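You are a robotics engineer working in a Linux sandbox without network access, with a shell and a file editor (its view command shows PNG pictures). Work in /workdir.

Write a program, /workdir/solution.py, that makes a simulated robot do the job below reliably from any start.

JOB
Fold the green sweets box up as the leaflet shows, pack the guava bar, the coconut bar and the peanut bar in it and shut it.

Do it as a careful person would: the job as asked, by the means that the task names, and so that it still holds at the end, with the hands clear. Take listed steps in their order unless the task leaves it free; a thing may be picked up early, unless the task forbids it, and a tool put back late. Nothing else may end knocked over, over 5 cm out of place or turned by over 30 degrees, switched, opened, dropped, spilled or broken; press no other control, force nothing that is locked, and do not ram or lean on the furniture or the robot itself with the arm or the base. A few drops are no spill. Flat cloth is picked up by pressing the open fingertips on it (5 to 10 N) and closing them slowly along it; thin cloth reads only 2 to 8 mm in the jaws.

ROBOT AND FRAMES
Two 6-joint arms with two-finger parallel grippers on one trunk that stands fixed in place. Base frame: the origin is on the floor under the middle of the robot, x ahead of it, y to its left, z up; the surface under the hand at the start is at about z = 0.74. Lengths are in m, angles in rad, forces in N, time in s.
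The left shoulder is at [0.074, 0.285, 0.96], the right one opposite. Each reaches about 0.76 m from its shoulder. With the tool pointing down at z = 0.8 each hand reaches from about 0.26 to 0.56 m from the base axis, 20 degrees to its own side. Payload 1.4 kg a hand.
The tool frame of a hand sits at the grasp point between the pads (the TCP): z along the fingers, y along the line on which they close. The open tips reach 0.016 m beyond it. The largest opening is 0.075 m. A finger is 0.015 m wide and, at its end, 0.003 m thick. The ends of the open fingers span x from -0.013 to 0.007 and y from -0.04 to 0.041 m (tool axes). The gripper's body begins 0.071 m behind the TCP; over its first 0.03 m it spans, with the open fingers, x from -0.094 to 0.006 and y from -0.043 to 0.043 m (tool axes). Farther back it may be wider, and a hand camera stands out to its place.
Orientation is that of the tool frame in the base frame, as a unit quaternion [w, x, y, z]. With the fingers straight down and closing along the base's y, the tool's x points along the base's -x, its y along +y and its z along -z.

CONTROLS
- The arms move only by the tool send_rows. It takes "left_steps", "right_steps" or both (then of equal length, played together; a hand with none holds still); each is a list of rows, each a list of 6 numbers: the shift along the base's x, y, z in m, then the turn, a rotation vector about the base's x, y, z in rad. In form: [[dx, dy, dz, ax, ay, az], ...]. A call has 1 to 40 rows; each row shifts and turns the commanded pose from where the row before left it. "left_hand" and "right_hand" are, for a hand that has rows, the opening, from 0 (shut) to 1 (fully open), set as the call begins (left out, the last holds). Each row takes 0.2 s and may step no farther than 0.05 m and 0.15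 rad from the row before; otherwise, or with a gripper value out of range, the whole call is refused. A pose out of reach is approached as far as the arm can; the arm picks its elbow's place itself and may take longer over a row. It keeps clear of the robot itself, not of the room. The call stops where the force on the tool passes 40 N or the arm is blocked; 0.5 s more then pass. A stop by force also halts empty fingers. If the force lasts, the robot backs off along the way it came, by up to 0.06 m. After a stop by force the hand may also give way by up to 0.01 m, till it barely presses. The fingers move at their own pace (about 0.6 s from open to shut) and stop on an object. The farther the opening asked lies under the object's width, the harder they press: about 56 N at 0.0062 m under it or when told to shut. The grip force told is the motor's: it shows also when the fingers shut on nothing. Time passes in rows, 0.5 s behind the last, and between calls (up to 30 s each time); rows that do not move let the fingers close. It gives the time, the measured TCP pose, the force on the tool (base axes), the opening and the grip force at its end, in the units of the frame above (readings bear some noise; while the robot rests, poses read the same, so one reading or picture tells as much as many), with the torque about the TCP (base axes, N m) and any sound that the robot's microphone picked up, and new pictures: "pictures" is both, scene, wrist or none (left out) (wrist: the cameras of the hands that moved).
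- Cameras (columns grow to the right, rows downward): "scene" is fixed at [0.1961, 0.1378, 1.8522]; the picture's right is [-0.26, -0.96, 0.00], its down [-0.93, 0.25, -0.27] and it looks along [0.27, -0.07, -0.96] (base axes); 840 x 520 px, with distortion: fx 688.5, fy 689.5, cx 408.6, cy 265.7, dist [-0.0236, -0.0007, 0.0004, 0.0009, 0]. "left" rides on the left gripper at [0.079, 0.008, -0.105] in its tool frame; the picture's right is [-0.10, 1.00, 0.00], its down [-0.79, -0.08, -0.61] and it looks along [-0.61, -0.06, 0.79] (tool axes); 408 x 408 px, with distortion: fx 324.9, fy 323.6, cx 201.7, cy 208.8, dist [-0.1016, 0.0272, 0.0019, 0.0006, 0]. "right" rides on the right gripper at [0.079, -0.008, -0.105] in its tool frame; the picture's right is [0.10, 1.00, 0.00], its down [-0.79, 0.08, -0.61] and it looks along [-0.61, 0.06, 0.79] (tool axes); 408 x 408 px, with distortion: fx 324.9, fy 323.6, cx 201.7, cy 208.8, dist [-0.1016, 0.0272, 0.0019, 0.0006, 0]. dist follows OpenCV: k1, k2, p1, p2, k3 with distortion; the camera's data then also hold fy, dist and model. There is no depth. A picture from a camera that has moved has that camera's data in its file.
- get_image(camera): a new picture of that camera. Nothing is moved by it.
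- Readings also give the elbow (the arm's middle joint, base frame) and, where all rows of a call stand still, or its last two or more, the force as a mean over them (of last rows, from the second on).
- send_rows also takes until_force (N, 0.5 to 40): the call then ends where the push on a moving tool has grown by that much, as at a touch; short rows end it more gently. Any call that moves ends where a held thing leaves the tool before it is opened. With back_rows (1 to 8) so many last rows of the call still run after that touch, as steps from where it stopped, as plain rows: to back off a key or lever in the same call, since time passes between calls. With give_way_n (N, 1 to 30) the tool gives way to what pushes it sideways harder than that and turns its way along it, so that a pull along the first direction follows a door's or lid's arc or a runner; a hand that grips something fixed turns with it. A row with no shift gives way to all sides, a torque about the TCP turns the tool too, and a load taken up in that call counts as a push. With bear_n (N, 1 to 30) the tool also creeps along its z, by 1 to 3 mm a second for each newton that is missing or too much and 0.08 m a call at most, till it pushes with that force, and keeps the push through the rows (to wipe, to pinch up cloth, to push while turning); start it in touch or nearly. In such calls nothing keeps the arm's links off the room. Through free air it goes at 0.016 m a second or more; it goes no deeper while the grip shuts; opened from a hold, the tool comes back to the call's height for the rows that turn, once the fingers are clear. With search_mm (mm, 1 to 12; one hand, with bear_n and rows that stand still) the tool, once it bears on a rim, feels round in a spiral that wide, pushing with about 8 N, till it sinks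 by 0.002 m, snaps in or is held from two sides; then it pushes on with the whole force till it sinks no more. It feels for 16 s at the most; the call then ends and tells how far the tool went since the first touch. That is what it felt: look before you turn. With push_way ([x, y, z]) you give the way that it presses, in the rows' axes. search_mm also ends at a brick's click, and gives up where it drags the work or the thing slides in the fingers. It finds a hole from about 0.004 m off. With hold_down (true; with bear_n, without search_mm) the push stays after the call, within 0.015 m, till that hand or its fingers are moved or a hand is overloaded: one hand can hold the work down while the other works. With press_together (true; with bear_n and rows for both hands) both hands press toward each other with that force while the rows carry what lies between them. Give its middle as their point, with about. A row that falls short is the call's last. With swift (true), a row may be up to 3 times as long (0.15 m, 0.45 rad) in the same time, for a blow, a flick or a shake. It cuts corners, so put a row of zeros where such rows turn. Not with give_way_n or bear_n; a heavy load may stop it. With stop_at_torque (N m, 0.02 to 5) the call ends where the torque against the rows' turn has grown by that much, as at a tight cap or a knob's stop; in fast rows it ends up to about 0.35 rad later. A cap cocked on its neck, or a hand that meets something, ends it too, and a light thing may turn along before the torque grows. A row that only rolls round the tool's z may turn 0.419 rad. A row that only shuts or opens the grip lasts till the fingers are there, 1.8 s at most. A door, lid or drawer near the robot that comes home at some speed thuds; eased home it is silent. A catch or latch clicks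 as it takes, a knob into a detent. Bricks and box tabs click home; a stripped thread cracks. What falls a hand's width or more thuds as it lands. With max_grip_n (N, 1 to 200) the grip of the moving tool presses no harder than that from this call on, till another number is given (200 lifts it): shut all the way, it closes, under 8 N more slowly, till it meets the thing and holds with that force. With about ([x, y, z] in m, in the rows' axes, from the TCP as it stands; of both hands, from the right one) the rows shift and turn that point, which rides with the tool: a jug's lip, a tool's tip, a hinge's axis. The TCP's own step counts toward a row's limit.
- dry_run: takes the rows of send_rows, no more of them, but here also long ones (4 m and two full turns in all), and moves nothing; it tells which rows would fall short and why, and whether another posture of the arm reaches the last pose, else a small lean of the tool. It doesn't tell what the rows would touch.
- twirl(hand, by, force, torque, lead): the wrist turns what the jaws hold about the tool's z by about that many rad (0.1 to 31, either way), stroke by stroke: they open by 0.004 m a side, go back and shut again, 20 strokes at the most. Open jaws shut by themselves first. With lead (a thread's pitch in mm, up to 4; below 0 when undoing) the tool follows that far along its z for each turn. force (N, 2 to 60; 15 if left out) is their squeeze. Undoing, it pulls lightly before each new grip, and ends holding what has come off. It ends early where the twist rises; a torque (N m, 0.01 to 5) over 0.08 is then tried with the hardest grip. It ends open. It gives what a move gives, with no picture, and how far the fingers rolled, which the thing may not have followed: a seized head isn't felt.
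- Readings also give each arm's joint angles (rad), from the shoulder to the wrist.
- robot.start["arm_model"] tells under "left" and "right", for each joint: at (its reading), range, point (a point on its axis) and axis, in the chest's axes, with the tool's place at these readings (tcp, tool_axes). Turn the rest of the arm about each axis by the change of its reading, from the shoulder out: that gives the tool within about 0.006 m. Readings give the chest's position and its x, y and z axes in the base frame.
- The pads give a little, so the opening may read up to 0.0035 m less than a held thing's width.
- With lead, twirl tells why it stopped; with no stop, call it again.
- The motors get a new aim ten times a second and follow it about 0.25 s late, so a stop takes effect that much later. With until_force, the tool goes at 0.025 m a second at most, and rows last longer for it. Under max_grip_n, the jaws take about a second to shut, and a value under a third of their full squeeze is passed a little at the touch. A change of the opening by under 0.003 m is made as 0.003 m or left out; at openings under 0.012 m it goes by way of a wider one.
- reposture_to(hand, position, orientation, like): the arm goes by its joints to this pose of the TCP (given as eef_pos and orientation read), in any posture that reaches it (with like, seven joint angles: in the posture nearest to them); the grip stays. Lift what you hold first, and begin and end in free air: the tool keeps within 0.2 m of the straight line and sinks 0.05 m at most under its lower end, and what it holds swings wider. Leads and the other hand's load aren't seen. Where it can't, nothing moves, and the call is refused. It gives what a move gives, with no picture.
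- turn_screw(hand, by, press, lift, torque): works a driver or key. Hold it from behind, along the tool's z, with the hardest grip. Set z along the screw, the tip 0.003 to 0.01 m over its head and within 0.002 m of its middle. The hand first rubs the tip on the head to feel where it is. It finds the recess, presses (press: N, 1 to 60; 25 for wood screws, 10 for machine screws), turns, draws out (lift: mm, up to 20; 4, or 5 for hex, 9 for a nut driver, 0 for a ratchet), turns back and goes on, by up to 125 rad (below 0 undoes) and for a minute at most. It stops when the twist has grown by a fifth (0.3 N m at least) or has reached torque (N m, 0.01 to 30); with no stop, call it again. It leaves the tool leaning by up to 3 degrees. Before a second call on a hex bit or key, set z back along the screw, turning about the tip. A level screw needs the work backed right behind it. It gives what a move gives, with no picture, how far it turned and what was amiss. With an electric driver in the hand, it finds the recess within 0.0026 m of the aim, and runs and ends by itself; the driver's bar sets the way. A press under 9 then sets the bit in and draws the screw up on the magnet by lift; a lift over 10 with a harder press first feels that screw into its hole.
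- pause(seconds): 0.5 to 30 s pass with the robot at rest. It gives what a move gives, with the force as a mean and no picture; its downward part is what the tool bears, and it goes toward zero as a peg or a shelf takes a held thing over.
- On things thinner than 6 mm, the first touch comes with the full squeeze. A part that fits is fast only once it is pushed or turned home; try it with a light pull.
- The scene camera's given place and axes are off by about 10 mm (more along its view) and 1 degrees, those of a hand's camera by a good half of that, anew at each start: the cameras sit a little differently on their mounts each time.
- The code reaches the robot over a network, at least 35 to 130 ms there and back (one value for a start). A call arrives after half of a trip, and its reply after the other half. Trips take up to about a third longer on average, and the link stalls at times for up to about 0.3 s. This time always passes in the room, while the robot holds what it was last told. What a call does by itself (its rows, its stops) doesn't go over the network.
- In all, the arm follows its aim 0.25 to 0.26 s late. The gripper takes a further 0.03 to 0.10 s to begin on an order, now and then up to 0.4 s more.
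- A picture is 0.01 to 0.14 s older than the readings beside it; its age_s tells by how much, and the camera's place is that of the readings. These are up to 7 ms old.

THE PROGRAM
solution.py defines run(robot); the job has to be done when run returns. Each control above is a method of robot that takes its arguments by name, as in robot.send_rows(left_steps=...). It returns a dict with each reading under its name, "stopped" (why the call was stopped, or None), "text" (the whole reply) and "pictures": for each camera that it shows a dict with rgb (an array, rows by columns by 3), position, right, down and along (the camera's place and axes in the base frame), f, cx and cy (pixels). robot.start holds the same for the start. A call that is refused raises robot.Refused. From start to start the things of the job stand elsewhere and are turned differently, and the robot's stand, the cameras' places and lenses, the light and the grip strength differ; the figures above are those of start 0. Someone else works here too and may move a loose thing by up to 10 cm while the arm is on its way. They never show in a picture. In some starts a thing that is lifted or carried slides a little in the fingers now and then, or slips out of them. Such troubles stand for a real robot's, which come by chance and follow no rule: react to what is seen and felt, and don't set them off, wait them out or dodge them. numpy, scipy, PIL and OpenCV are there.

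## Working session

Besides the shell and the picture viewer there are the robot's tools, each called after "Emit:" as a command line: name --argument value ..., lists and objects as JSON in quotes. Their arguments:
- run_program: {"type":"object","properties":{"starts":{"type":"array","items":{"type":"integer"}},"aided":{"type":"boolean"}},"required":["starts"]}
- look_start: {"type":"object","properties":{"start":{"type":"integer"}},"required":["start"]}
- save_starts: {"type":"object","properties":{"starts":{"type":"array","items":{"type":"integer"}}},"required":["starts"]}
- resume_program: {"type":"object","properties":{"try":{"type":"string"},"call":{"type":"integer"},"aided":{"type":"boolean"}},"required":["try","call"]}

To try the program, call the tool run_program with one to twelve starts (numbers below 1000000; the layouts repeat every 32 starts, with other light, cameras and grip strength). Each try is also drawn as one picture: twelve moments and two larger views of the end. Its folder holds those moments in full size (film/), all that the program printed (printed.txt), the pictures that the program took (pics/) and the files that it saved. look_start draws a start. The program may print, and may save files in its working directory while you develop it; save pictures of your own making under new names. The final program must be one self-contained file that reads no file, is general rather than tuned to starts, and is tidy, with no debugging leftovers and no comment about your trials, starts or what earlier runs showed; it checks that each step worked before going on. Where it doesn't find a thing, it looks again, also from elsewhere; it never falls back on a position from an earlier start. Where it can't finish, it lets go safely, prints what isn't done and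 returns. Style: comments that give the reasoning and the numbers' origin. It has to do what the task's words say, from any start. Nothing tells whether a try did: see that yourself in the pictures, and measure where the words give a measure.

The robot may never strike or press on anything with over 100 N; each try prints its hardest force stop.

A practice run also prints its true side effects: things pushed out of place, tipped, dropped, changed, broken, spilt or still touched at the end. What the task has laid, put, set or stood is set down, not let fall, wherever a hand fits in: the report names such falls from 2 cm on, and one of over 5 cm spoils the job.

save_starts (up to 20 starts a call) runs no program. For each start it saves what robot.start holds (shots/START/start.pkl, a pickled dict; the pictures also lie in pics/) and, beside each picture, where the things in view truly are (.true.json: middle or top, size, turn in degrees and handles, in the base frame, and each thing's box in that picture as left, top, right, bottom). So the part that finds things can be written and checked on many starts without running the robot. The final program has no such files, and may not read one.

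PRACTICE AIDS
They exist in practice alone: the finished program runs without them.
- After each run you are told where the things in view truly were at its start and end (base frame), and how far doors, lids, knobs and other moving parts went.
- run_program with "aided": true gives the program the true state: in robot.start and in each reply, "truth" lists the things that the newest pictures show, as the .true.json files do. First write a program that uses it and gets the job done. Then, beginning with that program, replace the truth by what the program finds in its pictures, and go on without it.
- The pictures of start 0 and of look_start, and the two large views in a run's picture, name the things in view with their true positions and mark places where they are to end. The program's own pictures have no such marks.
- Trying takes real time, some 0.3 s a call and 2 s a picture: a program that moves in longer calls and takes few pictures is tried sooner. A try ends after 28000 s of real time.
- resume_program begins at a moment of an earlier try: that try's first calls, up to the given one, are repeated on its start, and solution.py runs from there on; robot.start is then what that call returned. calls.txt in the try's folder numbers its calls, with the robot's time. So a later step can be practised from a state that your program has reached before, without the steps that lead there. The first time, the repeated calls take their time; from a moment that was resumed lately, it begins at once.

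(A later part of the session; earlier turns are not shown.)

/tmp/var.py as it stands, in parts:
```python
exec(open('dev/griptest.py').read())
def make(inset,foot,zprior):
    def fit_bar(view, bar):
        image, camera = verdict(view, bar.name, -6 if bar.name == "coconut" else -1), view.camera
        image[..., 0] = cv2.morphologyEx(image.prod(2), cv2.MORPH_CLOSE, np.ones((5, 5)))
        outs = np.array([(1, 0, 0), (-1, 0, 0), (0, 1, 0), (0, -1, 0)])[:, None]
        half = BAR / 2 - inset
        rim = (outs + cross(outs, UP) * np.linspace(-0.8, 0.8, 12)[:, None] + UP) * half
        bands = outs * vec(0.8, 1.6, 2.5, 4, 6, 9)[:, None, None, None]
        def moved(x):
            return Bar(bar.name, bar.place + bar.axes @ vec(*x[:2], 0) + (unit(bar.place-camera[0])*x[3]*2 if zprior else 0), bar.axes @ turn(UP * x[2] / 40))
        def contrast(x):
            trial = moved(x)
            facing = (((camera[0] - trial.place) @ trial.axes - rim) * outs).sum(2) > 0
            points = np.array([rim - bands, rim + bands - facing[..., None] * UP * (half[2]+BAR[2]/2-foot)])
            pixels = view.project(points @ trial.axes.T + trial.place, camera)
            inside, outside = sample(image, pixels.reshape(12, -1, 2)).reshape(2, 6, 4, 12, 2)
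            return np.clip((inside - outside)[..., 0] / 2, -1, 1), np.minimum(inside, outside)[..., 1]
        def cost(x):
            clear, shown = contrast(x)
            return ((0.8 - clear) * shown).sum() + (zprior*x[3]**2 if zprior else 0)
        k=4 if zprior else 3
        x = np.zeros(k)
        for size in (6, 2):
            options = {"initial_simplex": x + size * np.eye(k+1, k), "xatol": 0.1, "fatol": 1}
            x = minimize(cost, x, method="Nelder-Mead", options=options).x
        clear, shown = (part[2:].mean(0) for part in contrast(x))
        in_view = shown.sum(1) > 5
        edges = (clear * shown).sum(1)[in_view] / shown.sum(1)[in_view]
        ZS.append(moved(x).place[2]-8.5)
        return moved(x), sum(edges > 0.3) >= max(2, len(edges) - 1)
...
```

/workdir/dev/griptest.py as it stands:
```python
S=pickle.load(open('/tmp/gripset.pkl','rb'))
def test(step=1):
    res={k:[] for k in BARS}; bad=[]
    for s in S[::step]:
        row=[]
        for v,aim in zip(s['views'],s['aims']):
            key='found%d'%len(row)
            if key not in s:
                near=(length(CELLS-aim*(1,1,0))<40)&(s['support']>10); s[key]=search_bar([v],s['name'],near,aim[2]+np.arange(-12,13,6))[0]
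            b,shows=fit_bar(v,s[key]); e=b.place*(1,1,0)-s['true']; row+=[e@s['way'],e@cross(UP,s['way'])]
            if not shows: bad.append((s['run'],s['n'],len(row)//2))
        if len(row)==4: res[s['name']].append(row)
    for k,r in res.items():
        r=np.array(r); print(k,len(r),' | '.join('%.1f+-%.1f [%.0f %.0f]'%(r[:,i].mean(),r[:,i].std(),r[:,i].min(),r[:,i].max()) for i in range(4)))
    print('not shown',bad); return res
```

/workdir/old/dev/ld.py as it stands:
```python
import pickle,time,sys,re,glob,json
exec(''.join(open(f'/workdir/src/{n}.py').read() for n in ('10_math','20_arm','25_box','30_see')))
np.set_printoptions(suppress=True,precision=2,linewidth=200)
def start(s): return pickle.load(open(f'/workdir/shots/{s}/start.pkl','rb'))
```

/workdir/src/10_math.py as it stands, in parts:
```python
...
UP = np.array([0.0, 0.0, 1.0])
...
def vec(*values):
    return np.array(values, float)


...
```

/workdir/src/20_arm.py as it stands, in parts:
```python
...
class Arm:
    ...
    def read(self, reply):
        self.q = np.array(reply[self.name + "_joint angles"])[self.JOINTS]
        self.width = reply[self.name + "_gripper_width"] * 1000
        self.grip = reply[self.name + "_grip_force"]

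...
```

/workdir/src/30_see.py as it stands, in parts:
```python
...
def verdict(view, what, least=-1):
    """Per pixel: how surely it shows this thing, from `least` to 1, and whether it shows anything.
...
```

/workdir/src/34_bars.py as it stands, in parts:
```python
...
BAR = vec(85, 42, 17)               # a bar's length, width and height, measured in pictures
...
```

View /workdir/v/m.png

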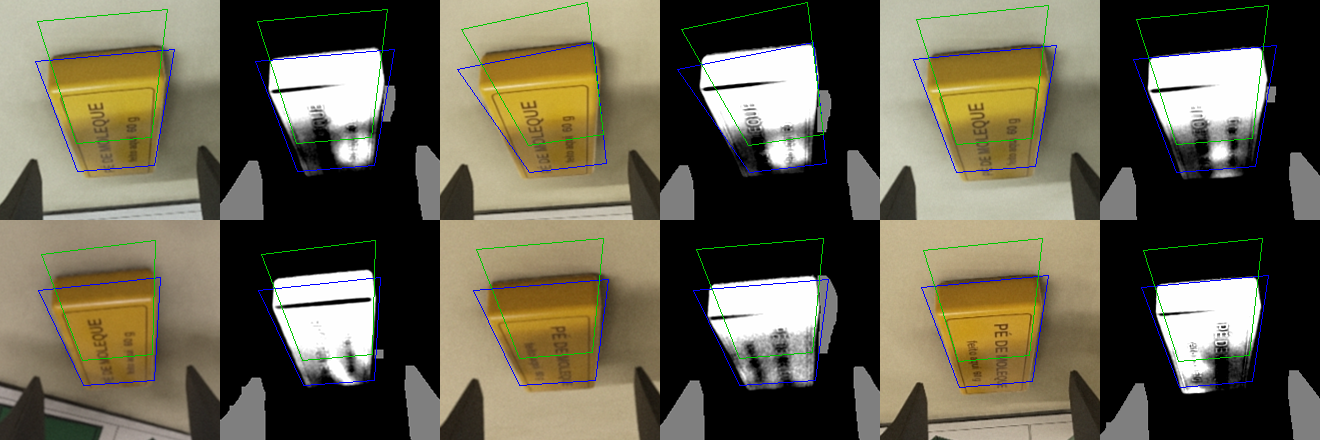

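```bash
cd /workdir && python - <<'E'
s=open('/tmp/var.py').read()
s=s.replace("def make(inset,foot,zprior):","def make(inset,foot,zprior,drop=1,least=-6):")
s=s.replace('verdict(view, bar.name, -6 if bar.name == "coconut" else -1)','verdict(view, bar.name, -6 if bar.name == "coconut" else least)')
s=s.replace("points = np.array([rim - bands, rim + bands - facing[..., None] * UP * (half[2]+BAR[2]/2-foot)])","low = facing[..., None] * UP * (half[2]+BAR[2]/2-foot); points = np.array([rim - bands - low*drop, rim + bands - low])")
open('/tmp/var.py','w').write(s)
E
time dev/x <<'E'
exec(open('/tmp/var.py').read())
for inset,foot,drop,least in (((1.5,1,1.5),1.5,1,-1),((1.5,1,1.5),1.5,1,-6),((1.5,1,1.5),1.5,0,-6),((1,.5,1),1,1,-6),((1.5,1,1.5),1.5,0.7,-6)):
    ZS=[]; fit_bar=make(vec(*inset),foot,0,drop,least); print(inset,foot,drop,least); test()
E
```

```text
(1.5, 1, 1.5) 1.5 1 -1
guava 43 -3.7+-3.3 [-11 4] | -0.0+-1.6 [-4 5] | -3.9+-3.2 [-13 3] | -0.4+-1.3 [-4 3]
coconut 41 -1.0+-3.5 [-9 8] | -0.1+-1.7 [-4 3] | -0.7+-3.0 [-8 6] | -0.0+-1.3 [-3 3]
peanut 42 -4.0+-3.2 [-10 2] | -0.8+-1.7 [-4 4] | -4.0+-3.0 [-9 2] | -0.7+-1.5 [-4 2]
not shown [('080_start97', 406, 2)]
(1.5, 1, 1.5) 1.5 1 -6
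guava 43 -3.7+-3.3 [-11 4] | -0.0+-1.6 [-4 5] | -3.8+-3.2 [-13 3] | -0.5+-1.4 [-4 3]
coconut 41 -1.0+-3.5 [-9 8] | -0.1+-1.7 [-4 3] | -0.7+-3.0 [-8 6] | -0.0+-1.3 [-3 3]
peanut 42 -3.7+-3.2 [-10 2] | -0.7+-1.7 [-4 4] | -3.7+-3.0 [-10 3] | -0.8+-1.6 [-4 2]
not shown []
(1.5, 1, 1.5) 1.5 0 -6
guava 43 -3.7+-3.3 [-11 4] | 0.0+-1.6 [-4 5] | -4.0+-3.5 [-14 3] | -0.5+-1.4 [-4 3]
coconut 41 -0.2+-3.2 [-7 6] | -0.1+-1.7 [-4 3] | 0.0+-3.1 [-6 6] | -0.0+-1.3 [-3 3]
peanut 42 -3.7+-3.2 [-10 2] | -0.7+-1.7 [-4 4] | -4.5+-4.9 [-22 3] | -0.8+-1.6 [-4 2]
not shown []
(1, 0.5, 1) 1 1 -6
guava 43 -4.2+-3.3 [-11 4] | 0.1+-1.6 [-4 5] | -3.6+-3.4 [-14 3] | -0.1+-1.3 [-3 3]
coconut 41 -1.8+-3.2 [-9 4] | -0.0+-1.6 [-4 3] | -0.9+-2.8 [-8 5] | 0.1+-1.3 [-3 3]
peanut 42 -4.5+-3.4 [-10 2] | -0.8+-1.7 [-4 4] | -3.8+-3.0 [-9 2] | -0.6+-1.6 [-4 2]
not shown []
(1.5, 1, 1.5) 1.5 0.7 -6
guava 43 -3.7+-3.3 [-11 4] | -0.0+-1.6 [-4 5] | -3.9+-3.3 [-14 3] | -0.5+-1.4 [-4 3]
coconut 41 -0.3+-3.7 [-6 8] | -0.1+-1.7 [-4 3] | -0.2+-3.3 [-8 7] | -0.0+-1.3 [-3 3]
peanut 42 -3.7+-3.2 [-10 2] | -0.7+-1.7 [-4 4] | -3.8+-3.0 [-10 3] | -0.8+-1.6 [-4 2]
not shown []
real	1m44.237s
user	1m38.481s
sys	0m5.669s
```

```bash
cd /workdir; ls src dev; wc -l src/*; cat src/34_bars.py; cat /tmp/var.py
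```

```text
dev:
ba0.py
barset.py
bartest.py
base.py
bk.py
build.sh
cal0.py
cal1.py
col0.py
d1.py
dry.py
e
e1.py
e10.py
e11.py
e12.py
e13.py
e14.py
e15.py
e16.py
e17.py
e18.py
e19.py
e2.py
e20.py
e3.py
e4.py
e5.py
e6.py
e7.py
e8.py
e9.py
ed.py
exptest.py
f1.py
fake.py
fit0.py
fr0.py
g1.py
g2.py
g3.py
g4.py
g5.py
g6.py
g7.py
g8.py
geo.py
gripset.py
griptest.py
hand.py
hooks.py
kin.py
lay.py
ld.py
mini.py
mk.sh
mont.py
reach.py
real.py
rect0.py
rp.py
st0.py
st1.py
survset.py
t1.py
t2.py
t3.py
t4.py
t5.py
t6.py
tcal.py
tip0.py
tip1.py
tl.py
top.py
tr.py
trunk.py
ts.py
wrap.py
x
x1.py
xp.py

src:
00_head.py
10_math.py
20_arm.py
25_box.py
30_see.py
32_calibrate.py
34_bars.py
40_move.py
45_table.py
50_job.py
60_handle.py
62_arrange.py
70_fold.py
75_pack.py
90_run.py
    13 src/00_head.py
    80 src/10_math.py
   137 src/20_arm.py
   177 src/25_box.py
   206 src/30_see.py
    78 src/32_calibrate.py
    75 src/34_bars.py
   123 src/40_move.py
    84 src/45_table.py
   327 src/50_job.py
   137 src/60_handle.py
   106 src/62_arrange.py
   335 src/70_fold.py
    35 src/75_pack.py
    78 src/90_run.py
  1991 total
# ---------------------------------------------------------------- seeing the bars

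BARS = ("guava", "coconut", "peanut")
BAR = vec(85, 42, 17)               # a bar's length, width and height, measured in pictures


class Bar:
    """A bar's middle and axes: x along it, z out of its upper face."""

    def __init__(self, name, place, axes):
        self.name, self.place, self.axes = name, place, axes

    @property
    def spot(self):
        return vec(*self.place[:2], heading(self.axes[:, 0]))

    def points(self):
        """Points all through the bar."""
        return (np.mgrid[-1:1:23j, -1:1:12j, -1:1:2j].reshape(3, -1).T * BAR / 2) @ self.axes.T + self.place


def search_bar(views, name, allowed, yaws=range(-90, 90, 6)):
    """The likeliest place of a bar among the allowed cells and turns, and by how much it stands out there."""
    votes = from_above(views, [verdict(view, name, -2) + np.float32((2, 0)) for view in views], BAR[2])
    square = np.mgrid[-16:17, -16:17, 0:1].transpose(1, 2, 3, 0)[:, :, 0] * CELL
    best = None, -np.inf
    for yaw in yaws:
        beyond = (np.abs(square @ rot_z(yaw)) - BAR / 2).max(2)
        face, ring = beyond < 0, (beyond > 3) & (beyond < 15)
        score = np.where(allowed, cv2.filter2D(votes, -1, face / face.sum() - ring / ring.sum()), -3)
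        if score.max() > best[1]:
            best = Bar(name, CELLS.reshape(-1, 3)[score.argmax()] + UP * BAR[2] / 2, rot_z(yaw)), score.max()
    return best


def fit_bar(view, bar):
    """Shift and turn a bar onto its wrapper's outline.

    Returns the bar, and whether it shows there: at least two edges must, and all in view but one (shade may hide it).
    """
    # Shade and glare tint the white wrapper and the table alike: so compare the two across each edge.
    image, camera = verdict(view, bar.name, -6 if bar.name == "coconut" else -1), view.camera
    image[..., 0] = cv2.morphologyEx(image.prod(2), cv2.MORPH_CLOSE, np.ones((5, 5)))     # without the print
    outs = np.array([(1, 0, 0), (-1, 0, 0), (0, 1, 0), (0, -1, 0)])[:, None]
    rim = (outs + cross(outs, UP) * np.linspace(-0.8, 0.8, 12)[:, None] + UP) * BAR / 2
    bands = outs * vec(0.8, 1.6, 2.5, 4, 6, 9)[:, None, None, None]

    def moved(x):
        return Bar(bar.name, bar.place + bar.axes @ vec(*x[:2], 0), bar.axes @ turn(UP * x[2] / 40))

    def contrast(x):
        """For each band, edge and point along it: the contrast, and whether it is in view."""
        # Inside lies the upper face. Outside begins at the foot of the sides that face the camera.
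        trial = moved(x)
        facing = (((camera[0] - trial.place) @ trial.axes - rim) * outs).sum(2) > 0
        points = np.array([rim - bands, rim + bands - facing[..., None] * UP * BAR[2]])
        pixels = view.project(points @ trial.axes.T + trial.place, camera)
        inside, outside = sample(image, pixels.reshape(12, -1, 2)).reshape(2, 6, 4, 12, 2)
        return np.clip((inside - outside)[..., 0] / 2, -1, 1), np.minimum(inside, outside)[..., 1]

    def cost(x):
        # What is out of view counts as nearly right, or the bar would be drawn into the picture.
        clear, shown = contrast(x)
        return ((0.8 - clear) * shown).sum()

    x = np.zeros(3)
    for size in (6, 2):
        options = {"initial_simplex": x + size * np.eye(4, 3), "xatol": 0.1, "fatol": 1}
        x = minimize(cost, x, method="Nelder-Mead", options=options).x
    clear, shown = (part[2:].mean(0) for part in contrast(x))
    in_view = shown.sum(1) > 5
    edges = (clear * shown).sum(1)[in_view] / shown.sum(1)[in_view]
    return moved(x), sum(edges > 0.3) >= max(2, len(edges) - 1)


exec(open('dev/griptest.py').read())
def make(inset,foot,zprior,drop=1,least=-6):
    def fit_bar(view, bar):
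        image, camera = verdict(view, bar.name, -6 if bar.name == "coconut" else least), view.camera
        image[..., 0] = cv2.morphologyEx(image.prod(2), cv2.MORPH_CLOSE, np.ones((5, 5)))
        outs = np.array([(1, 0, 0), (-1, 0, 0), (0, 1, 0), (0, -1, 0)])[:, None]
        half = BAR / 2 - inset
        rim = (outs + cross(outs, UP) * np.linspace(-0.8, 0.8, 12)[:, None] + UP) * half
        bands = outs * vec(0.8, 1.6, 2.5, 4, 6, 9)[:, None, None, None]
        def moved(x):
            return Bar(bar.name, bar.place + bar.axes @ vec(*x[:2], 0) + (unit(bar.place-camera[0])*x[3]*2 if zprior else 0), bar.axes @ turn(UP * x[2] / 40))
        def contrast(x):
            trial = moved(x)
            facing = (((camera[0] - trial.place) @ trial.axes - rim) * outs).sum(2) > 0
            low = facing[..., None] * UP * (half[2]+BAR[2]/2-foot); points = np.array([rim - bands - low*drop, rim + bands - low])
            pixels = view.project(points @ trial.axes.T + trial.place, camera)
            inside, outside = sample(image, pixels.reshape(12, -1, 2)).reshape(2, 6, 4, 12, 2)
            return np.clip((inside - outside)[..., 0] / 2, -1, 1), np.minimum(inside, outside)[..., 1]
        def cost(x):
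            clear, shown = contrast(x)
            return ((0.8 - clear) * shown).sum() + (zprior*x[3]**2 if zprior else 0)
        k=4 if zprior else 3
        x = np.zeros(k)
        for size in (6, 2):
            options = {"initial_simplex": x + size * np.eye(k+1, k), "xatol": 0.1, "fatol": 1}
            x = minimize(cost, x, method="Nelder-Mead", options=options).x
        clear, shown = (part[2:].mean(0) for part in contrast(x))
        in_view = shown.sum(1) > 5
        edges = (clear * shown).sum(1)[in_view] / shown.sum(1)[in_view]
        ZS.append(moved(x).place[2]-8.5)
        return moved(x), sum(edges > 0.3) >= max(2, len(edges) - 1)
    return fit_bar
```

```bash
cd /workdir; cat src/60_handle.py; cat src/75_pack.py; cat src/90_run.py
```

```text
# ---------------------------------------------------------------- handling the bars

PACKING_LEAN = 32                   # toward the camera: that swings the gripper's body clear of the standing lid
OPEN = 68                           # leaves 13 mm on either side of a bar
LOW = 28                            # a bar is carried just over the others, so it falls little if it slips


def grip(spot, lean, height=0):
    """The pose that holds a bar across its width, when it lies at this spot and height."""
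    # The fingers end 3.5 mm over the ground; their low corner is 7 mm from their middle.
    return pose((*spot[:2], height + 3.5 + 7 * np.sin(np.radians(abs(lean)))), rot_z(spot[2]) @ hand(0, -lean))


def way_to_grip(job, name, leans):
    """An arm, a lean and the bar's spot, turned end for end if need be, for a grip that is free; or None."""
    bar, heights = job.bars[name], job.heights(without=name)
    near = job.left if bar.place[1] > job.box.place[1] else job.right
    for arm in (near, job.other(near)) if len(leans) > 1 else (near,):
        plane = heading(bar.place - arm.points[0])
        spots = sorted((bar.spot, bar.spot + 180 * UP), key=lambda spot: abs(wrap(spot[2] - plane)))
        for lean in leans:
            for spot in spots:
                if all(job.allows(arm, grip(spot, lean, height), heights, OPEN) for height in (0, 60)):
                    return arm, lean, spot
    return None


def see_bar(job, name, view, aim):
    """See from close by that a bar lies about at this spot. Returns its exact spot, turned the same way round."""
    near = (length(CELLS - aim * (1, 1, 0)) < 40) & (job.table.support > 10)
    bar, shows = fit_bar(view, search_bar([view], name, near, aim[2] + np.arange(-12, 13, 6))[0])
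    off = vec(*(bar.spot - aim)[:2], wrap(2 * (bar.spot - aim)[2]) / 2)
    if not shows or length(off[:2]) > 25 or abs(off[2]) > 15:
        raise Trouble(f"the {name} bar is not where it was")
    job.bars[name] = bar
    return aim + off


def draw_nearer(job, name):
    """Drag a bar that the fingers cannot get round toward the robot, with a fingertip on its top."""
    bar, heights = job.bars[name], job.heights(without=name)
    arm = job.left if bar.place[1] > 0 else job.right
    plane = heading(bar.place - arm.points[0])
    turns = (rot_z(plane) @ hand(body * arm.side, -lean) for lean in (25, 35, 45, 52) for body in (-70, 70))
    axes = next((axes for axes in turns if all(job.allows(arm, pose(bar.place + UP * height, axes), heights, 0)
                                               for height in (8, 60))), None)
    if axes is None:
        raise Trouble(f"the {name} bar is out of reach")
    job.rest(job.other(arm))
    see_bar(job, name, *job.travel(arm, pose(bar.place + UP * 60, axes), opening=0, look=True), bar.spot)
    bar = job.bars[name]
    free = ndimage.distance_transform_edt(heights == 0)
    way = max((rot_z(plane + bend) @ vec(-80, 0, 0) for bend in (0, -30, 30, -60, 60)),
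              key=lambda way: min(free[cell_of(bar.points() + way)].min(), 6))
    top = pose(bar.place + UP * BAR[2] / 2, axes)
    job.move(arm, shifted(top, z=10), step=15)
    job.settle(arm)
    job.move(arm, shifted(top, force=-3 * UP), shifted(top, force=unit(way) * 2 - 3 * UP),
             shifted(top, *way, force=unit(way) * 2 - 3 * UP), shifted(top, *way[:2], 40), step=8)
    bar.place = bar.place + way


def pick_up(job, name, leans):
    """Take a bar a little off the table. Returns the arm, its lean and the bar's spot."""
    for _ in range(3):
        if way := way_to_grip(job, name, leans):
            break
        draw_nearer(job, name)
        job.find_bars()
    else:
        raise Trouble(f"the {name} bar cannot be gripped")
    arm, lean, spot = way
    job.rest(job.other(arm))
    # The second look comes at the last moment, as somebody may move the bar meanwhile.
    spot = see_bar(job, name, *job.travel(arm, grip(spot, lean, 60), opening=OPEN, max_grip_n=200, look=True), spot)
    job.move(arm, grip(spot, lean, 24), step=15)
    job.settle(arm)
    spot = see_bar(job, name, *job.move(arm, look=True), spot)
    job.move(arm, grip(spot, lean, 20), grip(spot, lean), step=10)
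    job.move(arm, opening=0, max_grip_n=4, wait=8)          # soft sweets dent from 7 N on
    arm.carries = name
    check_grip(arm)
    job.move(arm, grip(spot, lean, LOW), step=10)
    check_grip(arm)
    return arm, lean, spot


def holds_bar(arm):
    return arm.carries and abs(arm.width - BAR[1]) < 5 and arm.grip > 1.5


def check_grip(arm):
    if not holds_bar(arm):
        raise Trouble(f"the {arm.carries} bar is not in the fingers")


def carry(job, arm, lean, start, goal):
    """Take the held bar to another spot, as low as the way allows, along a line or else a curve."""
    heights, shares = job.heights(without=arm.carries), np.linspace(0, 1, 13)[1:, None]
    outline = Bar("", np.zeros(3), np.eye(3)).points()
    plane = heading(goal - arm.points[0])
    way = goal - (*start[:2], plane + wrap(start[2] - plane))       # the wrist cannot turn round behind
    for height in (LOW, 80, 130):
        for paces in ((1, 1, 1), (1, 1, 0.4), (1, 1, 2.5), (0.3, 1, 1), (0.3, 2.5, 2.5)):
            spots = goal - way * (1 - shares ** paces)
            poses = [grip(spot, lean, height) for spot in spots]
            if (heights[cell_of(laid(outline, spots))] % UNKNOWN).max() < height - 5 and \
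                    all(job.allows(arm, step, heights % UNKNOWN, BAR[1], give=8) for step in poses):
                job.move(arm, grip(start, lean, height), *poses, step=20)
                return check_grip(arm)
    put_down(job, arm, grip(start, lean))
    raise Trouble("there is no way to carry the bar")


def put_down(job, arm, goal, opening=58):
    job.move(arm, shifted(goal, z=12), step=15)
    job.settle(arm)
    job.move(arm, shifted(goal, z=-1.5), step=5)
    check_grip(arm)
    arm.carries = None
    job.move(arm, opening=opening, wait=3)
    job.move(arm, shifted(goal, z=70), step=20, max_grip_n=200)


def park(job, name, needed):
    """Lay a bar down off the needed part of the table, pointing at the robot, where it is easy to take."""
    arm, lean, start = pick_up(job, name, (0, -16, 16, PACKING_LEAN))
    others = [job.box.points()] + [bar.points() for other, bar in job.bars.items() if other != name]
    room = np.minimum(np.minimum(needed, job.table.support - 10), distance_to(np.vstack(others)) - 25)
    spots = np.mgrid[360:501:20, 260:501:15, 0:1].reshape(3, -1).T * vec(1, arm.side, 1)
    tightest = room[cell_of(laid(Bar("", np.zeros(3), np.eye(3)).points(), spots))].min(1)
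    goal = spots[(np.minimum(tightest, 30) - length(spots) / 30).argmax()]
    carry(job, arm, lean, start, goal)
    put_down(job, arm, grip(goal, lean))
    see_bar(job, name, *job.move(arm, opening=OPEN, look=True), goal)


# ---------------------------------------------------------------- packing

def place_in_box(job):
    """Where the next bar goes (x, height): beside the others if a finger has room between them, else on top."""
    if not job.packed:
        return -27, CARD
    taken = np.vstack([*job.packed.values()])[:, 0]
    for side in SIDES:
        # Half a bar and a finger take 27 mm; from x = 32 on, the outer finger's flank would rub on the wall.
        nearest = (taken * side).max() + 27
        if nearest < 32:
            return side * min(nearest + 5, 32), CARD
    layers = 1 if np.ptp(taken) > 1.8 * BAR[1] else len(job.packed)
    return (taken.min() + taken.max()) / 2, CARD + layers * BAR[2]


def pack(job, name):
    """Lay a bar in the box, lifting it no sooner and no higher than the walls ask."""
    if way_to_grip(job, name, (PACKING_LEAN,)) is None:
        park(job, name, needed_room(job))
    arm, lean, start = pick_up(job, name, (PACKING_LEAN,))
    x, height = place_in_box(job)

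    def spot(x, y):
        return job.box.spot + job.box.axes @ vec(x, y, 90)

    beside, over = spot(-150 * arm.side, -15), 80           # the walls are 64 mm high
    carry(job, arm, lean, start, beside)
    job.move(arm, grip(beside, lean, over), step=20)
    check_grip(arm)
    job.move(arm, grip(spot(x, -15), lean, over), grip(spot(x, -6), lean, over - 6), step=20)
    job.settle(arm)
    put_down(job, arm, grip(spot(x, -3), lean, height), opening=50)


# ---------------------------------------------------------------- the job

def prepare(job):
    """Find everything, make room, lay the blank crosswise and calibrate the arms there."""
    job.retry("find the blank", Job.get_bearings)
    choose_stations(job)
    job.ensure("lay the blank crosswise", lambda: is_at(job, job.crosswise), slide_blank, tries=9)
    job.retry("calibrate the arms", lambda job: job.calibrate(job.find_bars(), job.LOOKS))
    make_room(job, needed_room(job, job.box.spot[None]))


def stands(job, *creases, least):
    """Whether these creases are seen bent by at least so much. None rests beyond 115 degrees unless it is caught."""
    return all(least < job.box.angles[crease] < 115 for crease in creases)


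def fold_walls(job):
    for _ in range(3):
        for arm, crease, x, edge, pitch in ((job.left, "front", -28, -119.4, 16), (job.right, "tuck", 0, 286.3, 0)):
            job.ensure(f"lift the {crease}'s edge", lambda: job.box.angles[crease] > 11,
                       lambda job: pry(job, arm, crease, x, edge, pitch))
        job.attempt("raise the walls", raise_walls)
        if stands(job, "front", "back", least=55):
            return
    raise Trouble("it did not work to raise the walls")


def set_straight(job):
    """Bring the box within reach of both hands, its lid pointing away. A lowered lid leaves nothing to take it by."""
    job.ensure("set the box straight", lambda: is_at(job, job.lengthwise, 24, 7) or job.box.angles["lid"] > 20,
               carry_box)


def fold_sides(job):
    job.find_bars()
    make_room(job, needed_room(job))
    for side in SIDES:
        job.ensure("fold the ears in", lambda: not ears_to_fold(job, side),
                   lambda job: fold_ears(job, side), before=set_straight)
    for side in SIDES:
        job.ensure("raise a side", lambda: job.box.angles["outer", side] > 18,
                   lambda job: raise_side(job, side), before=set_straight)
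        job.ensure("fold a side wall", lambda: ("outer", side) in job.locked,
                   lambda job: fold_side(job, side), before=set_straight)


def pack_bars(job):
    for name in BARS:
        job.ensure(f"pack the {name} bar", lambda: name in job.packed, lambda job: pack(job, name),
                   before=set_straight, after=Job.find_bars, tries=6)


def shut_box(job):
    def shut():
        """Nothing may stand out of the box's outline: 3 degrees would raise the lid's edge by 6 mm."""
        return job.box.angles["lid"] > 87 and job.box.angles["tuck"] > 70

    def step(job):
        (bend_tuck if job.box.angles["lid"] < 15 and job.box.angles["tuck"] < 36 else shut_lid)(job)

    for side in SIDES:
        job.ensure("fold a wing in", lambda: stands(job, ("wing", side), least=78),
                   lambda job: fold_wing(job, side), before=set_straight)
    job.ensure("shut the lid", shut, step, before=set_straight, tries=8)


def run(robot):
    job = Job(robot)
    steps = [("lay the blank ready", prepare), ("raise the front and back walls", fold_walls),
             ("fold the side walls", fold_sides), ("pack the bars", pack_bars), ("shut the box", shut_box)]
    for number, (_, step) in enumerate(steps):
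        try:
            step(job)
        except Trouble as trouble:
            job.withdraw()
            print(f"Stopped: {trouble}. Not done: {'; '.join(what for what, _ in steps[number:])}.")
            return
    print("The box is folded, packed and shut.")
```

```bash
cd /workdir; cat src/50_job.py
```

```text
# ---------------------------------------------------------------- keeping track of things

class Job(Rig):
    """What the robot knows of the things on the table, and the looking that keeps it up to date."""

    def __init__(self, robot):
        super().__init__(robot)
        self.box, self.table = Box(0, 0, 0), None
        self.crosswise = self.lengthwise = None     # the spots at which the box is worked on
        self.bars = {}              # those on the table
        self.packed = {}            # those in the box, as points in its frame
        self.surveys = 0
        self.locked = set()         # creases that the finished side walls hold fast
        self.working = {}           # the creases that the present step bends, and their expected angles
        self.tips, self.sightings = {}, []

    # ---- where the hands may go

    def heights(self, without=None):
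        """A map of how high things stand, a little widened."""
        heights = np.where(self.table.room > 8, 0, UNKNOWN)
        for thing in (self.box, *(bar for name, bar in self.bars.items() if name != without)):
            points = thing.points()
            np.maximum.at(heights, cell_of(points), np.where(points[:, 2] > 2 * CARD, points[:, 2] + 3, 0))
        return ndimage.maximum_filter(heights, 3)

    def allows(self, arm, goal, heights, opening=75, give=3):
        """Whether the hand reaches this pose and is clear of everything there."""
        camera = goal[0] + goal[1] @ arm.bracket[0]
        if camera[0] < np.interp(camera[2], (100, 125, 250), (205, 170, 100)):
            return False            # the robot keeps a low camera that far ahead of its body
        return too_low(goal, heights, opening) <= 0 and arm.solve(goal[:2], give=give) is not None

    def travel(self, arm, goal, **options):
        """Go to a pose by way of a height that clears the bars and the box."""
        place, axes = arm.pose(arm.goal)
        heights = ndimage.maximum_filter(self.heights(), 7)
        heights[heights == UNKNOWN] = 0
        way = np.linspace(place, goal[0], 12) * (1, 1, 0)
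        needed = max(too_low(pose(point, turned), heights) for point in way for turned in (axes, goal[1]))
        height = np.clip(needed + 25, 60, 265)
        over = pose((*goal[0][:2], max(goal[0][2], height)), goal[1])
        return self.move(arm, self.risen(arm, height), over, goal, **options)

    def risen(self, arm, height):
        place, axes = arm.pose(arm.goal)
        return pose((*place[:2], max(place[2], height)), axes)

    def rest(self, arm):
        """Take a hand out of the other's way."""
        goal = pose((300, 420 * arm.side, 230), DOWN)
        if length(arm.pose(arm.goal)[0] - goal[0]) > 20:
            self.travel(arm, goal)

    def withdraw(self):
        """Set down or let go what the hands hold, draw the hands back along their fingers, and take them aside."""
        def ease(arm):
            place, axes = arm.pose(arm.goal)
            self.move(arm, pose((*place[:2], 8) if holds_bar(arm) else place, axes), step=8)

        def release(arm):
            arm.carries = None
            self.move(arm, opening=arm.width + 14, max_grip_n=200, wait=2)

        def draw_back(arm):
            place, axes = arm.pose(arm.goal)
            if place[2] < 170:
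                self.move(arm, pose(place + 60 * unit(UP * 0.3 - axes[:, 2]), axes), step=12)

        # A stop leaves the command up to 10 mm off, hence the settling.
        for arm in sorted(self.arms, key=lambda arm: -arm.pose()[0][2]):
            for stage in (ease, release, draw_back, draw_back, self.rest, self.settle):
                with suppress(Trouble):         # the next stage starts from wherever the hand has got to
                    stage(arm)

    # ---- looking

    def survey(self):
        """Views of the whole table, from higher up than the box's lid can stand, and from other places each time."""
        views, aside = [], (0, 30, -30)[self.surveys % 3]
        self.surveys += 1
        self.move_both(*([self.risen(arm, 200)] for arm in self.arms))
        for x, y, lean in ((250, 130, 8), (250, 380, 8), (380, 380, -10), (380, 130, -10)):
            stations = [[pose((x, y * arm.side + aside, 255), hand(0, lean))] for arm in self.arms]
            views += self.move_both(*stations, opening=75, look=True)
        return views

    def doubts(self):
        """By how many degrees each crease may have moved unasked: friction holds it only within a band."""
        return {name: 5 if abs(angle) > 6 else 2 for name, angle in self.box.angles.items() if name not in self.locked}

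    def look(self, expected):
        """Take the hands to either side of the box, and see where it is and how the expected creases stand."""
        guesses = self.box.bent(expected), self.box
        x, y, yaw = self.box.spot
        tall = [point[1] for guess in guesses for point in guess.faces() if point[2] > 100]
        stations = []
        for arm in self.arms:
            out = max([170] + [(end - y) * arm.side + 100 for end in tall])
            axes = hand(-0.5 * arm.side * heading(vec(90, out)), -15, 15 * arm.side)
            stations.append([self.risen(arm, 100), pose((np.clip(x - 90, 280, 340), y + arm.side * out, 190), axes)])
        views = self.move_both(*stations, opening=75, look=True)
        fit = self.see(views, guesses, expected)
        if not fit.holds():
            fit = self.see(views, [search_box(views, box, yaw + np.arange(-60, 61, 4)) for box in guesses], expected)
        if not fit.holds():
            views = self.survey()
            fit = self.see(views, [search_box(views, box, range(0, 360, 4)) for box in guesses], expected)
        if not fit.holds(0.5):
            raise Trouble("the box is not to be seen")
        self.box = fit.box.bent({"lid": min(fit.box.angles["lid"], 90)})       # flush, it has no outline of its own

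    def see(self, views, guesses, unsure):
        """The best fit of the box to the views. Creases that are unsure, or seem amiss, are tried at other angles."""
        doubts = self.doubts() | dict.fromkeys(unsure, 8)
        best, tried = max((fit_box(views, guess, doubts) for guess in guesses), key=lambda fit: fit.score), set()
        while crease := next((name for name in doubts if name not in tried and name in (*unsure, *best.amiss)), None):
            tried.add(crease)
            branches = [{name: guess.angles[name] for name in doubts if hangs_on(name, crease)} for guess in guesses]
            step = 10 if len(branches[0]) > 1 else 20       # a panel that carries others sweeps farther
            for angles in branches + [{crease: angle} for angle in range(-20, 101, step)]:
                if max(abs(angle - best.box.angles[name]) for name, angle in angles.items()) > step / 2:
                    trial = fit_box(views, best.box.bent(angles), doubts | {crease: 8}, reaches=(9, 6, 4, 3, 3))
                    if trial.score > best.score + 3 and trial.box.angles[crease] < 115:     # no crease rests beyond
                        best = trial
        return best

    def confirm(self, views, loose=4):
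        """Before or during a step: the box must still be where it was, within about `loose` mm."""
        fit = fit_box(views, self.box, self.doubts(), loose, reaches=(4 * loose, 2 * loose, 7, 5, 4, 3, 3))
        if fit.holds(0.5, 40):
            self.box = Box(*fit.box.spot, self.box.angles)
        elif fit.missing > 60 and not fit.holds(0.3, 0):
            raise Trouble("the box is not where it was")

    def lock(self, side):
        """With a side's tabs home, all that it encloses stands square."""
        self.locked |= {"front", "back"} | {(name, side) for name in ("outer", "top", "inner", "front ear", "back ear")}
        self.box, self.working, self.clicks = self.box.bent(dict.fromkeys(self.locked, 90)), {}, 0

    # ---- trying things

    def tried(self, what, step):
        """Run a step, and get the hands clear if it goes wrong. Returns whether it ran to its end."""
        try:
            step(self)
            return True
        except Trouble as trouble:
            print(f"Trouble on the way to {what}: {trouble}.")
            self.withdraw()
            return False

    def attempt(self, what, step):
        """Run a step and see what has come of it. The step notes in `working` how its creases are to stand."""
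        self.working = {}
        self.tried(what, step)
        self.retry("see the box", lambda job: job.look(job.working))
        self.working = {}

    def ensure(self, what, done, step, before=None, after=None, tries=4):
        """Attempt a step till it is seen to be done."""
        for _ in range(tries):
            if before and not done():
                before(self)
            if not done():
                self.attempt(what, step)
                if after:
                    self.retry(what, after)
        if not done():
            raise Trouble(f"it did not work to {what}")

    def retry(self, what, step):
        if not any(self.tried(what, step) for _ in range(3)):
            raise Trouble(f"it did not work to {what}")

    # ---- calibrating

    # Hand turns like those of the work to come: the body's heading inward, the lean forward and outward.
    LOOKS = ((0, 0, 10), (-55, -10, 15), (60, -10, 28), (0, -30, 0), (0, -10, 45), (90, 0, 45), (-90, 0, 48),
             (-25, -15, 30), (90, -25, 22), (-70, -22, 0), (30, 5, 0))

    def calibrate(self, views, looks):
        """Look at the flat blank with each hand turned in these ways, and fit the arms' errors to all seen so far."""
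        views, heights = list(views), ndimage.maximum_filter(self.heights(), 9)
        for arm in self.arms:
            self.rest(self.other(arm))
            shift, camera = arm.mount()
            middle = self.box.place + self.box.axes @ vec(0, 45, 0) + vec(0, 40 * arm.side, 0)
            for body, forward, outward in looks:
                axes = hand(-body * arm.side, forward, outward * arm.side)
                place = middle - axes @ (shift + 300 * camera @ unit(vec(0, -0.3, 1)))
                place[2] = max(place[2], 90)
                home = unit(vec(400, 200 * arm.side, place[2]) - place)
                goals = (pose(place + home * distance, axes) for distance in range(0, 201, 40))
                goal = next((goal for goal in goals if self.allows(arm, goal, heights, give=8)), None)
                if goal:
                    views += self.move(arm, goal, opening=75, wait=1, look=True)
        self.rest(self.right)
        sightings = [sighting for view in views if (sighting := Sighting(view, self.box)).good]
        sets = self.sightings + [(self.box.spot, sightings)]
        spots, agree = calibrate(self.arms, sets, self.tips)
        if len(sightings) < len(views) / 2 or agree[-1] < 0.75:
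            raise Trouble("the views of the blank do not agree")
        self.box, self.sightings = Box(*spots[-1]), sets

    def get_bearings(self):
        """Find the blank, the table's free room and the bars, and calibrate the arms roughly."""
        views = self.survey()
        for arm in self.arms:
            own = [view for view in views if view.arm is arm]
            arm.table_colour, self.tips[arm] = table_colour(own), find_fingertips(own)
        self.box = search_box(views, Box(0, 0, 0), range(0, 360, 4))
        self.table = Table(views, self.box)
        self.calibrate(views, self.LOOKS[:3])
        self.table = Table(views, self.box)
        self.find_bars(views)

    def find_bars(self, views=None):
        """Find the bars that are not yet packed, looking again from elsewhere if need be. Returns the views."""
        for least in (1, 1, 0.6):       # a bar stands out by 1.6 or more, unless a part of it is hidden
            views = views or self.survey()
            unseen = [name for name in BARS if name not in self.packed and self.find_bar(name, views) < least]
            if not unseen:
                return views
            views = None
        raise Trouble(f"the {unseen[0]} bar is not to be seen")

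    def find_bar(self, name, views):
        """Note where a bar is likeliest to be, in the box or on the table. Returns by how much it stands out."""
        inside = (np.abs((CELLS - self.box.place) @ self.box.axes)[..., :2] < (65, 45)).all(2) & bool(self.locked)
        bar, contrast = search_bar(views, name, inside)
        if contrast > 1:                # anything else in the box stands out by 0.5 at most
            self.packed[name] = (bar.points() - self.box.place) @ self.box.axes
            self.bars.pop(name, None)
            return contrast
        # At the map's rim, a strip of the floor beside the table may look like a white wrapper.
        reach = np.minimum(*(length(CELLS - arm.points[0] * (1, 1, 0)) for arm in self.arms))
        on_table = (reach < 700) & (np.abs(CELLS[..., 1]) < 610) & (self.table.support > 15)
        # So may the leaflet's margin to a camera that is too bright, which is therefore asked last.
        for asked in ([view for view in views if name != "coconut" or not view.too_bright] or views, views):
            self.bars[name], contrast = search_bar(asked, name, on_table)
            if contrast > 1.8:
                break
        return contrast


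class Hand:
    """One arm at work on the box. Its poses are given in the box's frame, and mirrored for the left side."""

    def __init__(self, job, arm, side=RIGHT):
        self.job, self.arm, self.side = job, arm, side

    def placed(self, local, box=None):
        (place, axes, push), box = local, box or self.job.box
        mirror = box.axes * (self.side, 1, 1)
        return pose(box.place + mirror @ place, mirror @ axes * (1, self.side, 1),
                    mirror @ push[:3], mirror @ push[3:] * self.side)

    def go(self, *poses, **options):
        return self.job.move(self.arm, *map(self.placed, poses), **options)

    def approach(self, *poses, **options):
        """Go to where a touch begins, and see from there that nobody has moved the box meanwhile."""
        self.job.confirm(self.go(*poses, look=True, **options))
        self.go(poses[-1])
        self.settle()

    def settle(self):
        self.job.settle(self.arm)

    def insist(self, *poses, **options):
        """Go through poses against card that gives way, and push harder till the hand is within 3 mm of the last."""
        self.go(*poses, **options)
        for _ in range(4):
            place, axes = self.arm.pose(self.arm.goal)
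            miss = place - self.arm.pose()[0]
            if length(miss) < 3:
                break
            # These are 0.7 of the arm's stiffness, in N a mm.
            self.job.move(self.arm, pose(place, axes, self.arm.push[:3] + np.clip(miss, -10, 10) * (0.12, 0.12, 0.35)))

    def hold_down(self, x, y, axes, force=18):
        """Press the shut fingertips on a flat panel."""
        self.approach(pose((x, y, 90), axes), pose((x, y, 28), axes), opening=0)
        self.go(pose((x, y, 1), axes), pose((x, y, 1), axes, -force * UP), step=6)

    def lift_off(self, up=50):
        place, axes = self.arm.pose(self.arm.goal)
        self.job.move(self.arm, pose(place, axes), pose(place + UP * up, axes), step=10, ramp=6)

    def pinch(self, local, opening):
        """Come in along the fingers, with them on either side of an upright panel, and shut them on it."""
        place, axes, _ = local
        self.job.travel(self.arm, self.placed(pose(place - axes[:, 2] * 130, axes)), opening=opening)
        self.approach(pose(place - axes[:, 2] * 70, axes))
        self.go(local, step=15)
        self.settle()
        self.go(local, opening=0, wait=3)
        if not 0.5 < self.arm.width < 3 * CARD:
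            raise Trouble("the fingers missed the card")

    def pinch_front(self, x, lean=45):
        """Take the front wall by its upper third, and set it upright. Returns the hand's pose."""
        axes, height = hand(180, lean), 50 if self.job.packed else 42      # two layers of bars are 37 mm high
        y = on_panel("front", x, -56.6 - height, self.job.box.angles, -CARD / 2)[0][1]
        self.pinch(pose((x, y, height), axes), 45)
        self.go(pose((x, -57, height), axes), step=6)
        return pose((x, -57, height), axes)

    def press(self, force):
        """Stay where the hand is, and push down with this force."""
        self.job.move(self.arm, pose(*self.arm.pose(self.arm.goal), -force * UP), ramp=6)

    def let_go(self, opening=30):
        place, axes = self.arm.pose(self.arm.goal)
        self.press(0)
        self.job.move(self.arm, opening=opening, wait=2)
        self.job.move(self.arm, pose(place - axes[:, 2] * 70, axes), step=15)
        self.job.move(self.arm, pose(place - axes[:, 2] * 130, axes))


def hands_at(job, side):
    """With the lid away from the robot: the hand on this side of the box, and the other."""
    own, other = (job.right, job.left)[::side]
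    return Hand(job, own, side), Hand(job, other, -side)
```

```bash
cd /workdir; cat dev/griptest.py; echo -----; cat dev/bartest.py; echo ----; cat dev/e; cat dev/x; cat dev/build.sh; ls /tmp/*.pkl 2>/dev/null; ls runs | tail -15
```

```text
S=pickle.load(open('/tmp/gripset.pkl','rb'))
def test(step=1):
    res={k:[] for k in BARS}; bad=[]
    for s in S[::step]:
        row=[]
        for v,aim in zip(s['views'],s['aims']):
            key='found%d'%len(row)
            if key not in s:
                near=(length(CELLS-aim*(1,1,0))<40)&(s['support']>10); s[key]=search_bar([v],s['name'],near,aim[2]+np.arange(-12,13,6))[0]
            b,shows=fit_bar(v,s[key]); e=b.place*(1,1,0)-s['true']; row+=[e@s['way'],e@cross(UP,s['way'])]
            if not shows: bad.append((s['run'],s['n'],len(row)//2))
        if len(row)==4: res[s['name']].append(row)
    for k,r in res.items():
        r=np.array(r); print(k,len(r),' | '.join('%.1f+-%.1f [%.0f %.0f]'%(r[:,i].mean(),r[:,i].std(),r[:,i].min(),r[:,i].max()) for i in range(4)))
    print('not shown',bad); return res
-----
exec(open('/workdir/dev/ld.py').read())
S=pickle.load(open('/tmp/barset.pkl','rb'))
class J: pass
def test(names=BARS,show=True):
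    res=[]
    for s in S:
        if s['name'] not in names: continue
        j=J(); j.table=J(); j.table.support=s['support']; j.bars={}
        off=s['true']-s['aim']; moved=length(off[:2])>25 or abs(wrap(2*off[2])/2)>15
        try: e=see_bar(j,s['name'],s['view'],s['aim'])-s['true']; e=vec(*(e*(1,1,0)@rot_z(s['true'][2]))[:2],wrap(2*e[2])/2)
        except Trouble: e=None
        res.append((s,moved,e))
        if show and ((e is None)!=moved or (e is not None and (abs(e[0])>14 or abs(e[1])>9 or abs(e[2])>6))): print(s['run'],s['n'],s['w'],s['name'],'moved' if moved else '',off[:2].round(),None if e is None else e.round())
    for name in names:
        E=np.array([e for s,m,e in res if s['name']==name and e is not None]); print(name,len(E),'rms',np.sqrt((E**2).mean(0)).round(1),'rejects',sum(e is None for s,m,e in res if s['name']==name),'moved',sum(m for s,m,e in res if s['name']==name))
    return res
----
#!/bin/bash
cd /workdir; { echo "import sys; sys.path.insert(0,'/workdir/dev'); from ed import *"; cat; } > /tmp/ed1.py; python /tmp/ed1.py && dev/build.sh "$@"
#!/bin/bash
cd /workdir; { echo "exec(open('/workdir/dev/ld.py').read())"; cat; } > /tmp/an$$.py; OPENBLAS_NUM_THREADS=1 python /tmp/an$$.py; rm /tmp/an$$.py
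#!/bin/bash
# build.sh final | build.sh [extra.py]
cd /workdir
if [ "$1" = final ]; then cat src/*.py > solution.py; exit; fi
cat src/*.py $1 dev/wrap.py dev/hooks.py > solution.py
python -c "import ast;ast.parse(open('solution.py').read())"
/tmp/barset.pkl
/tmp/gripset.pkl
080_start72
080_start89
080_start97
081_start130
081_start131
081_start132
081_start133
081_start134
081_start135
081_start137
081_start138
081_start140
081_start142
081_start144
081_start89
```

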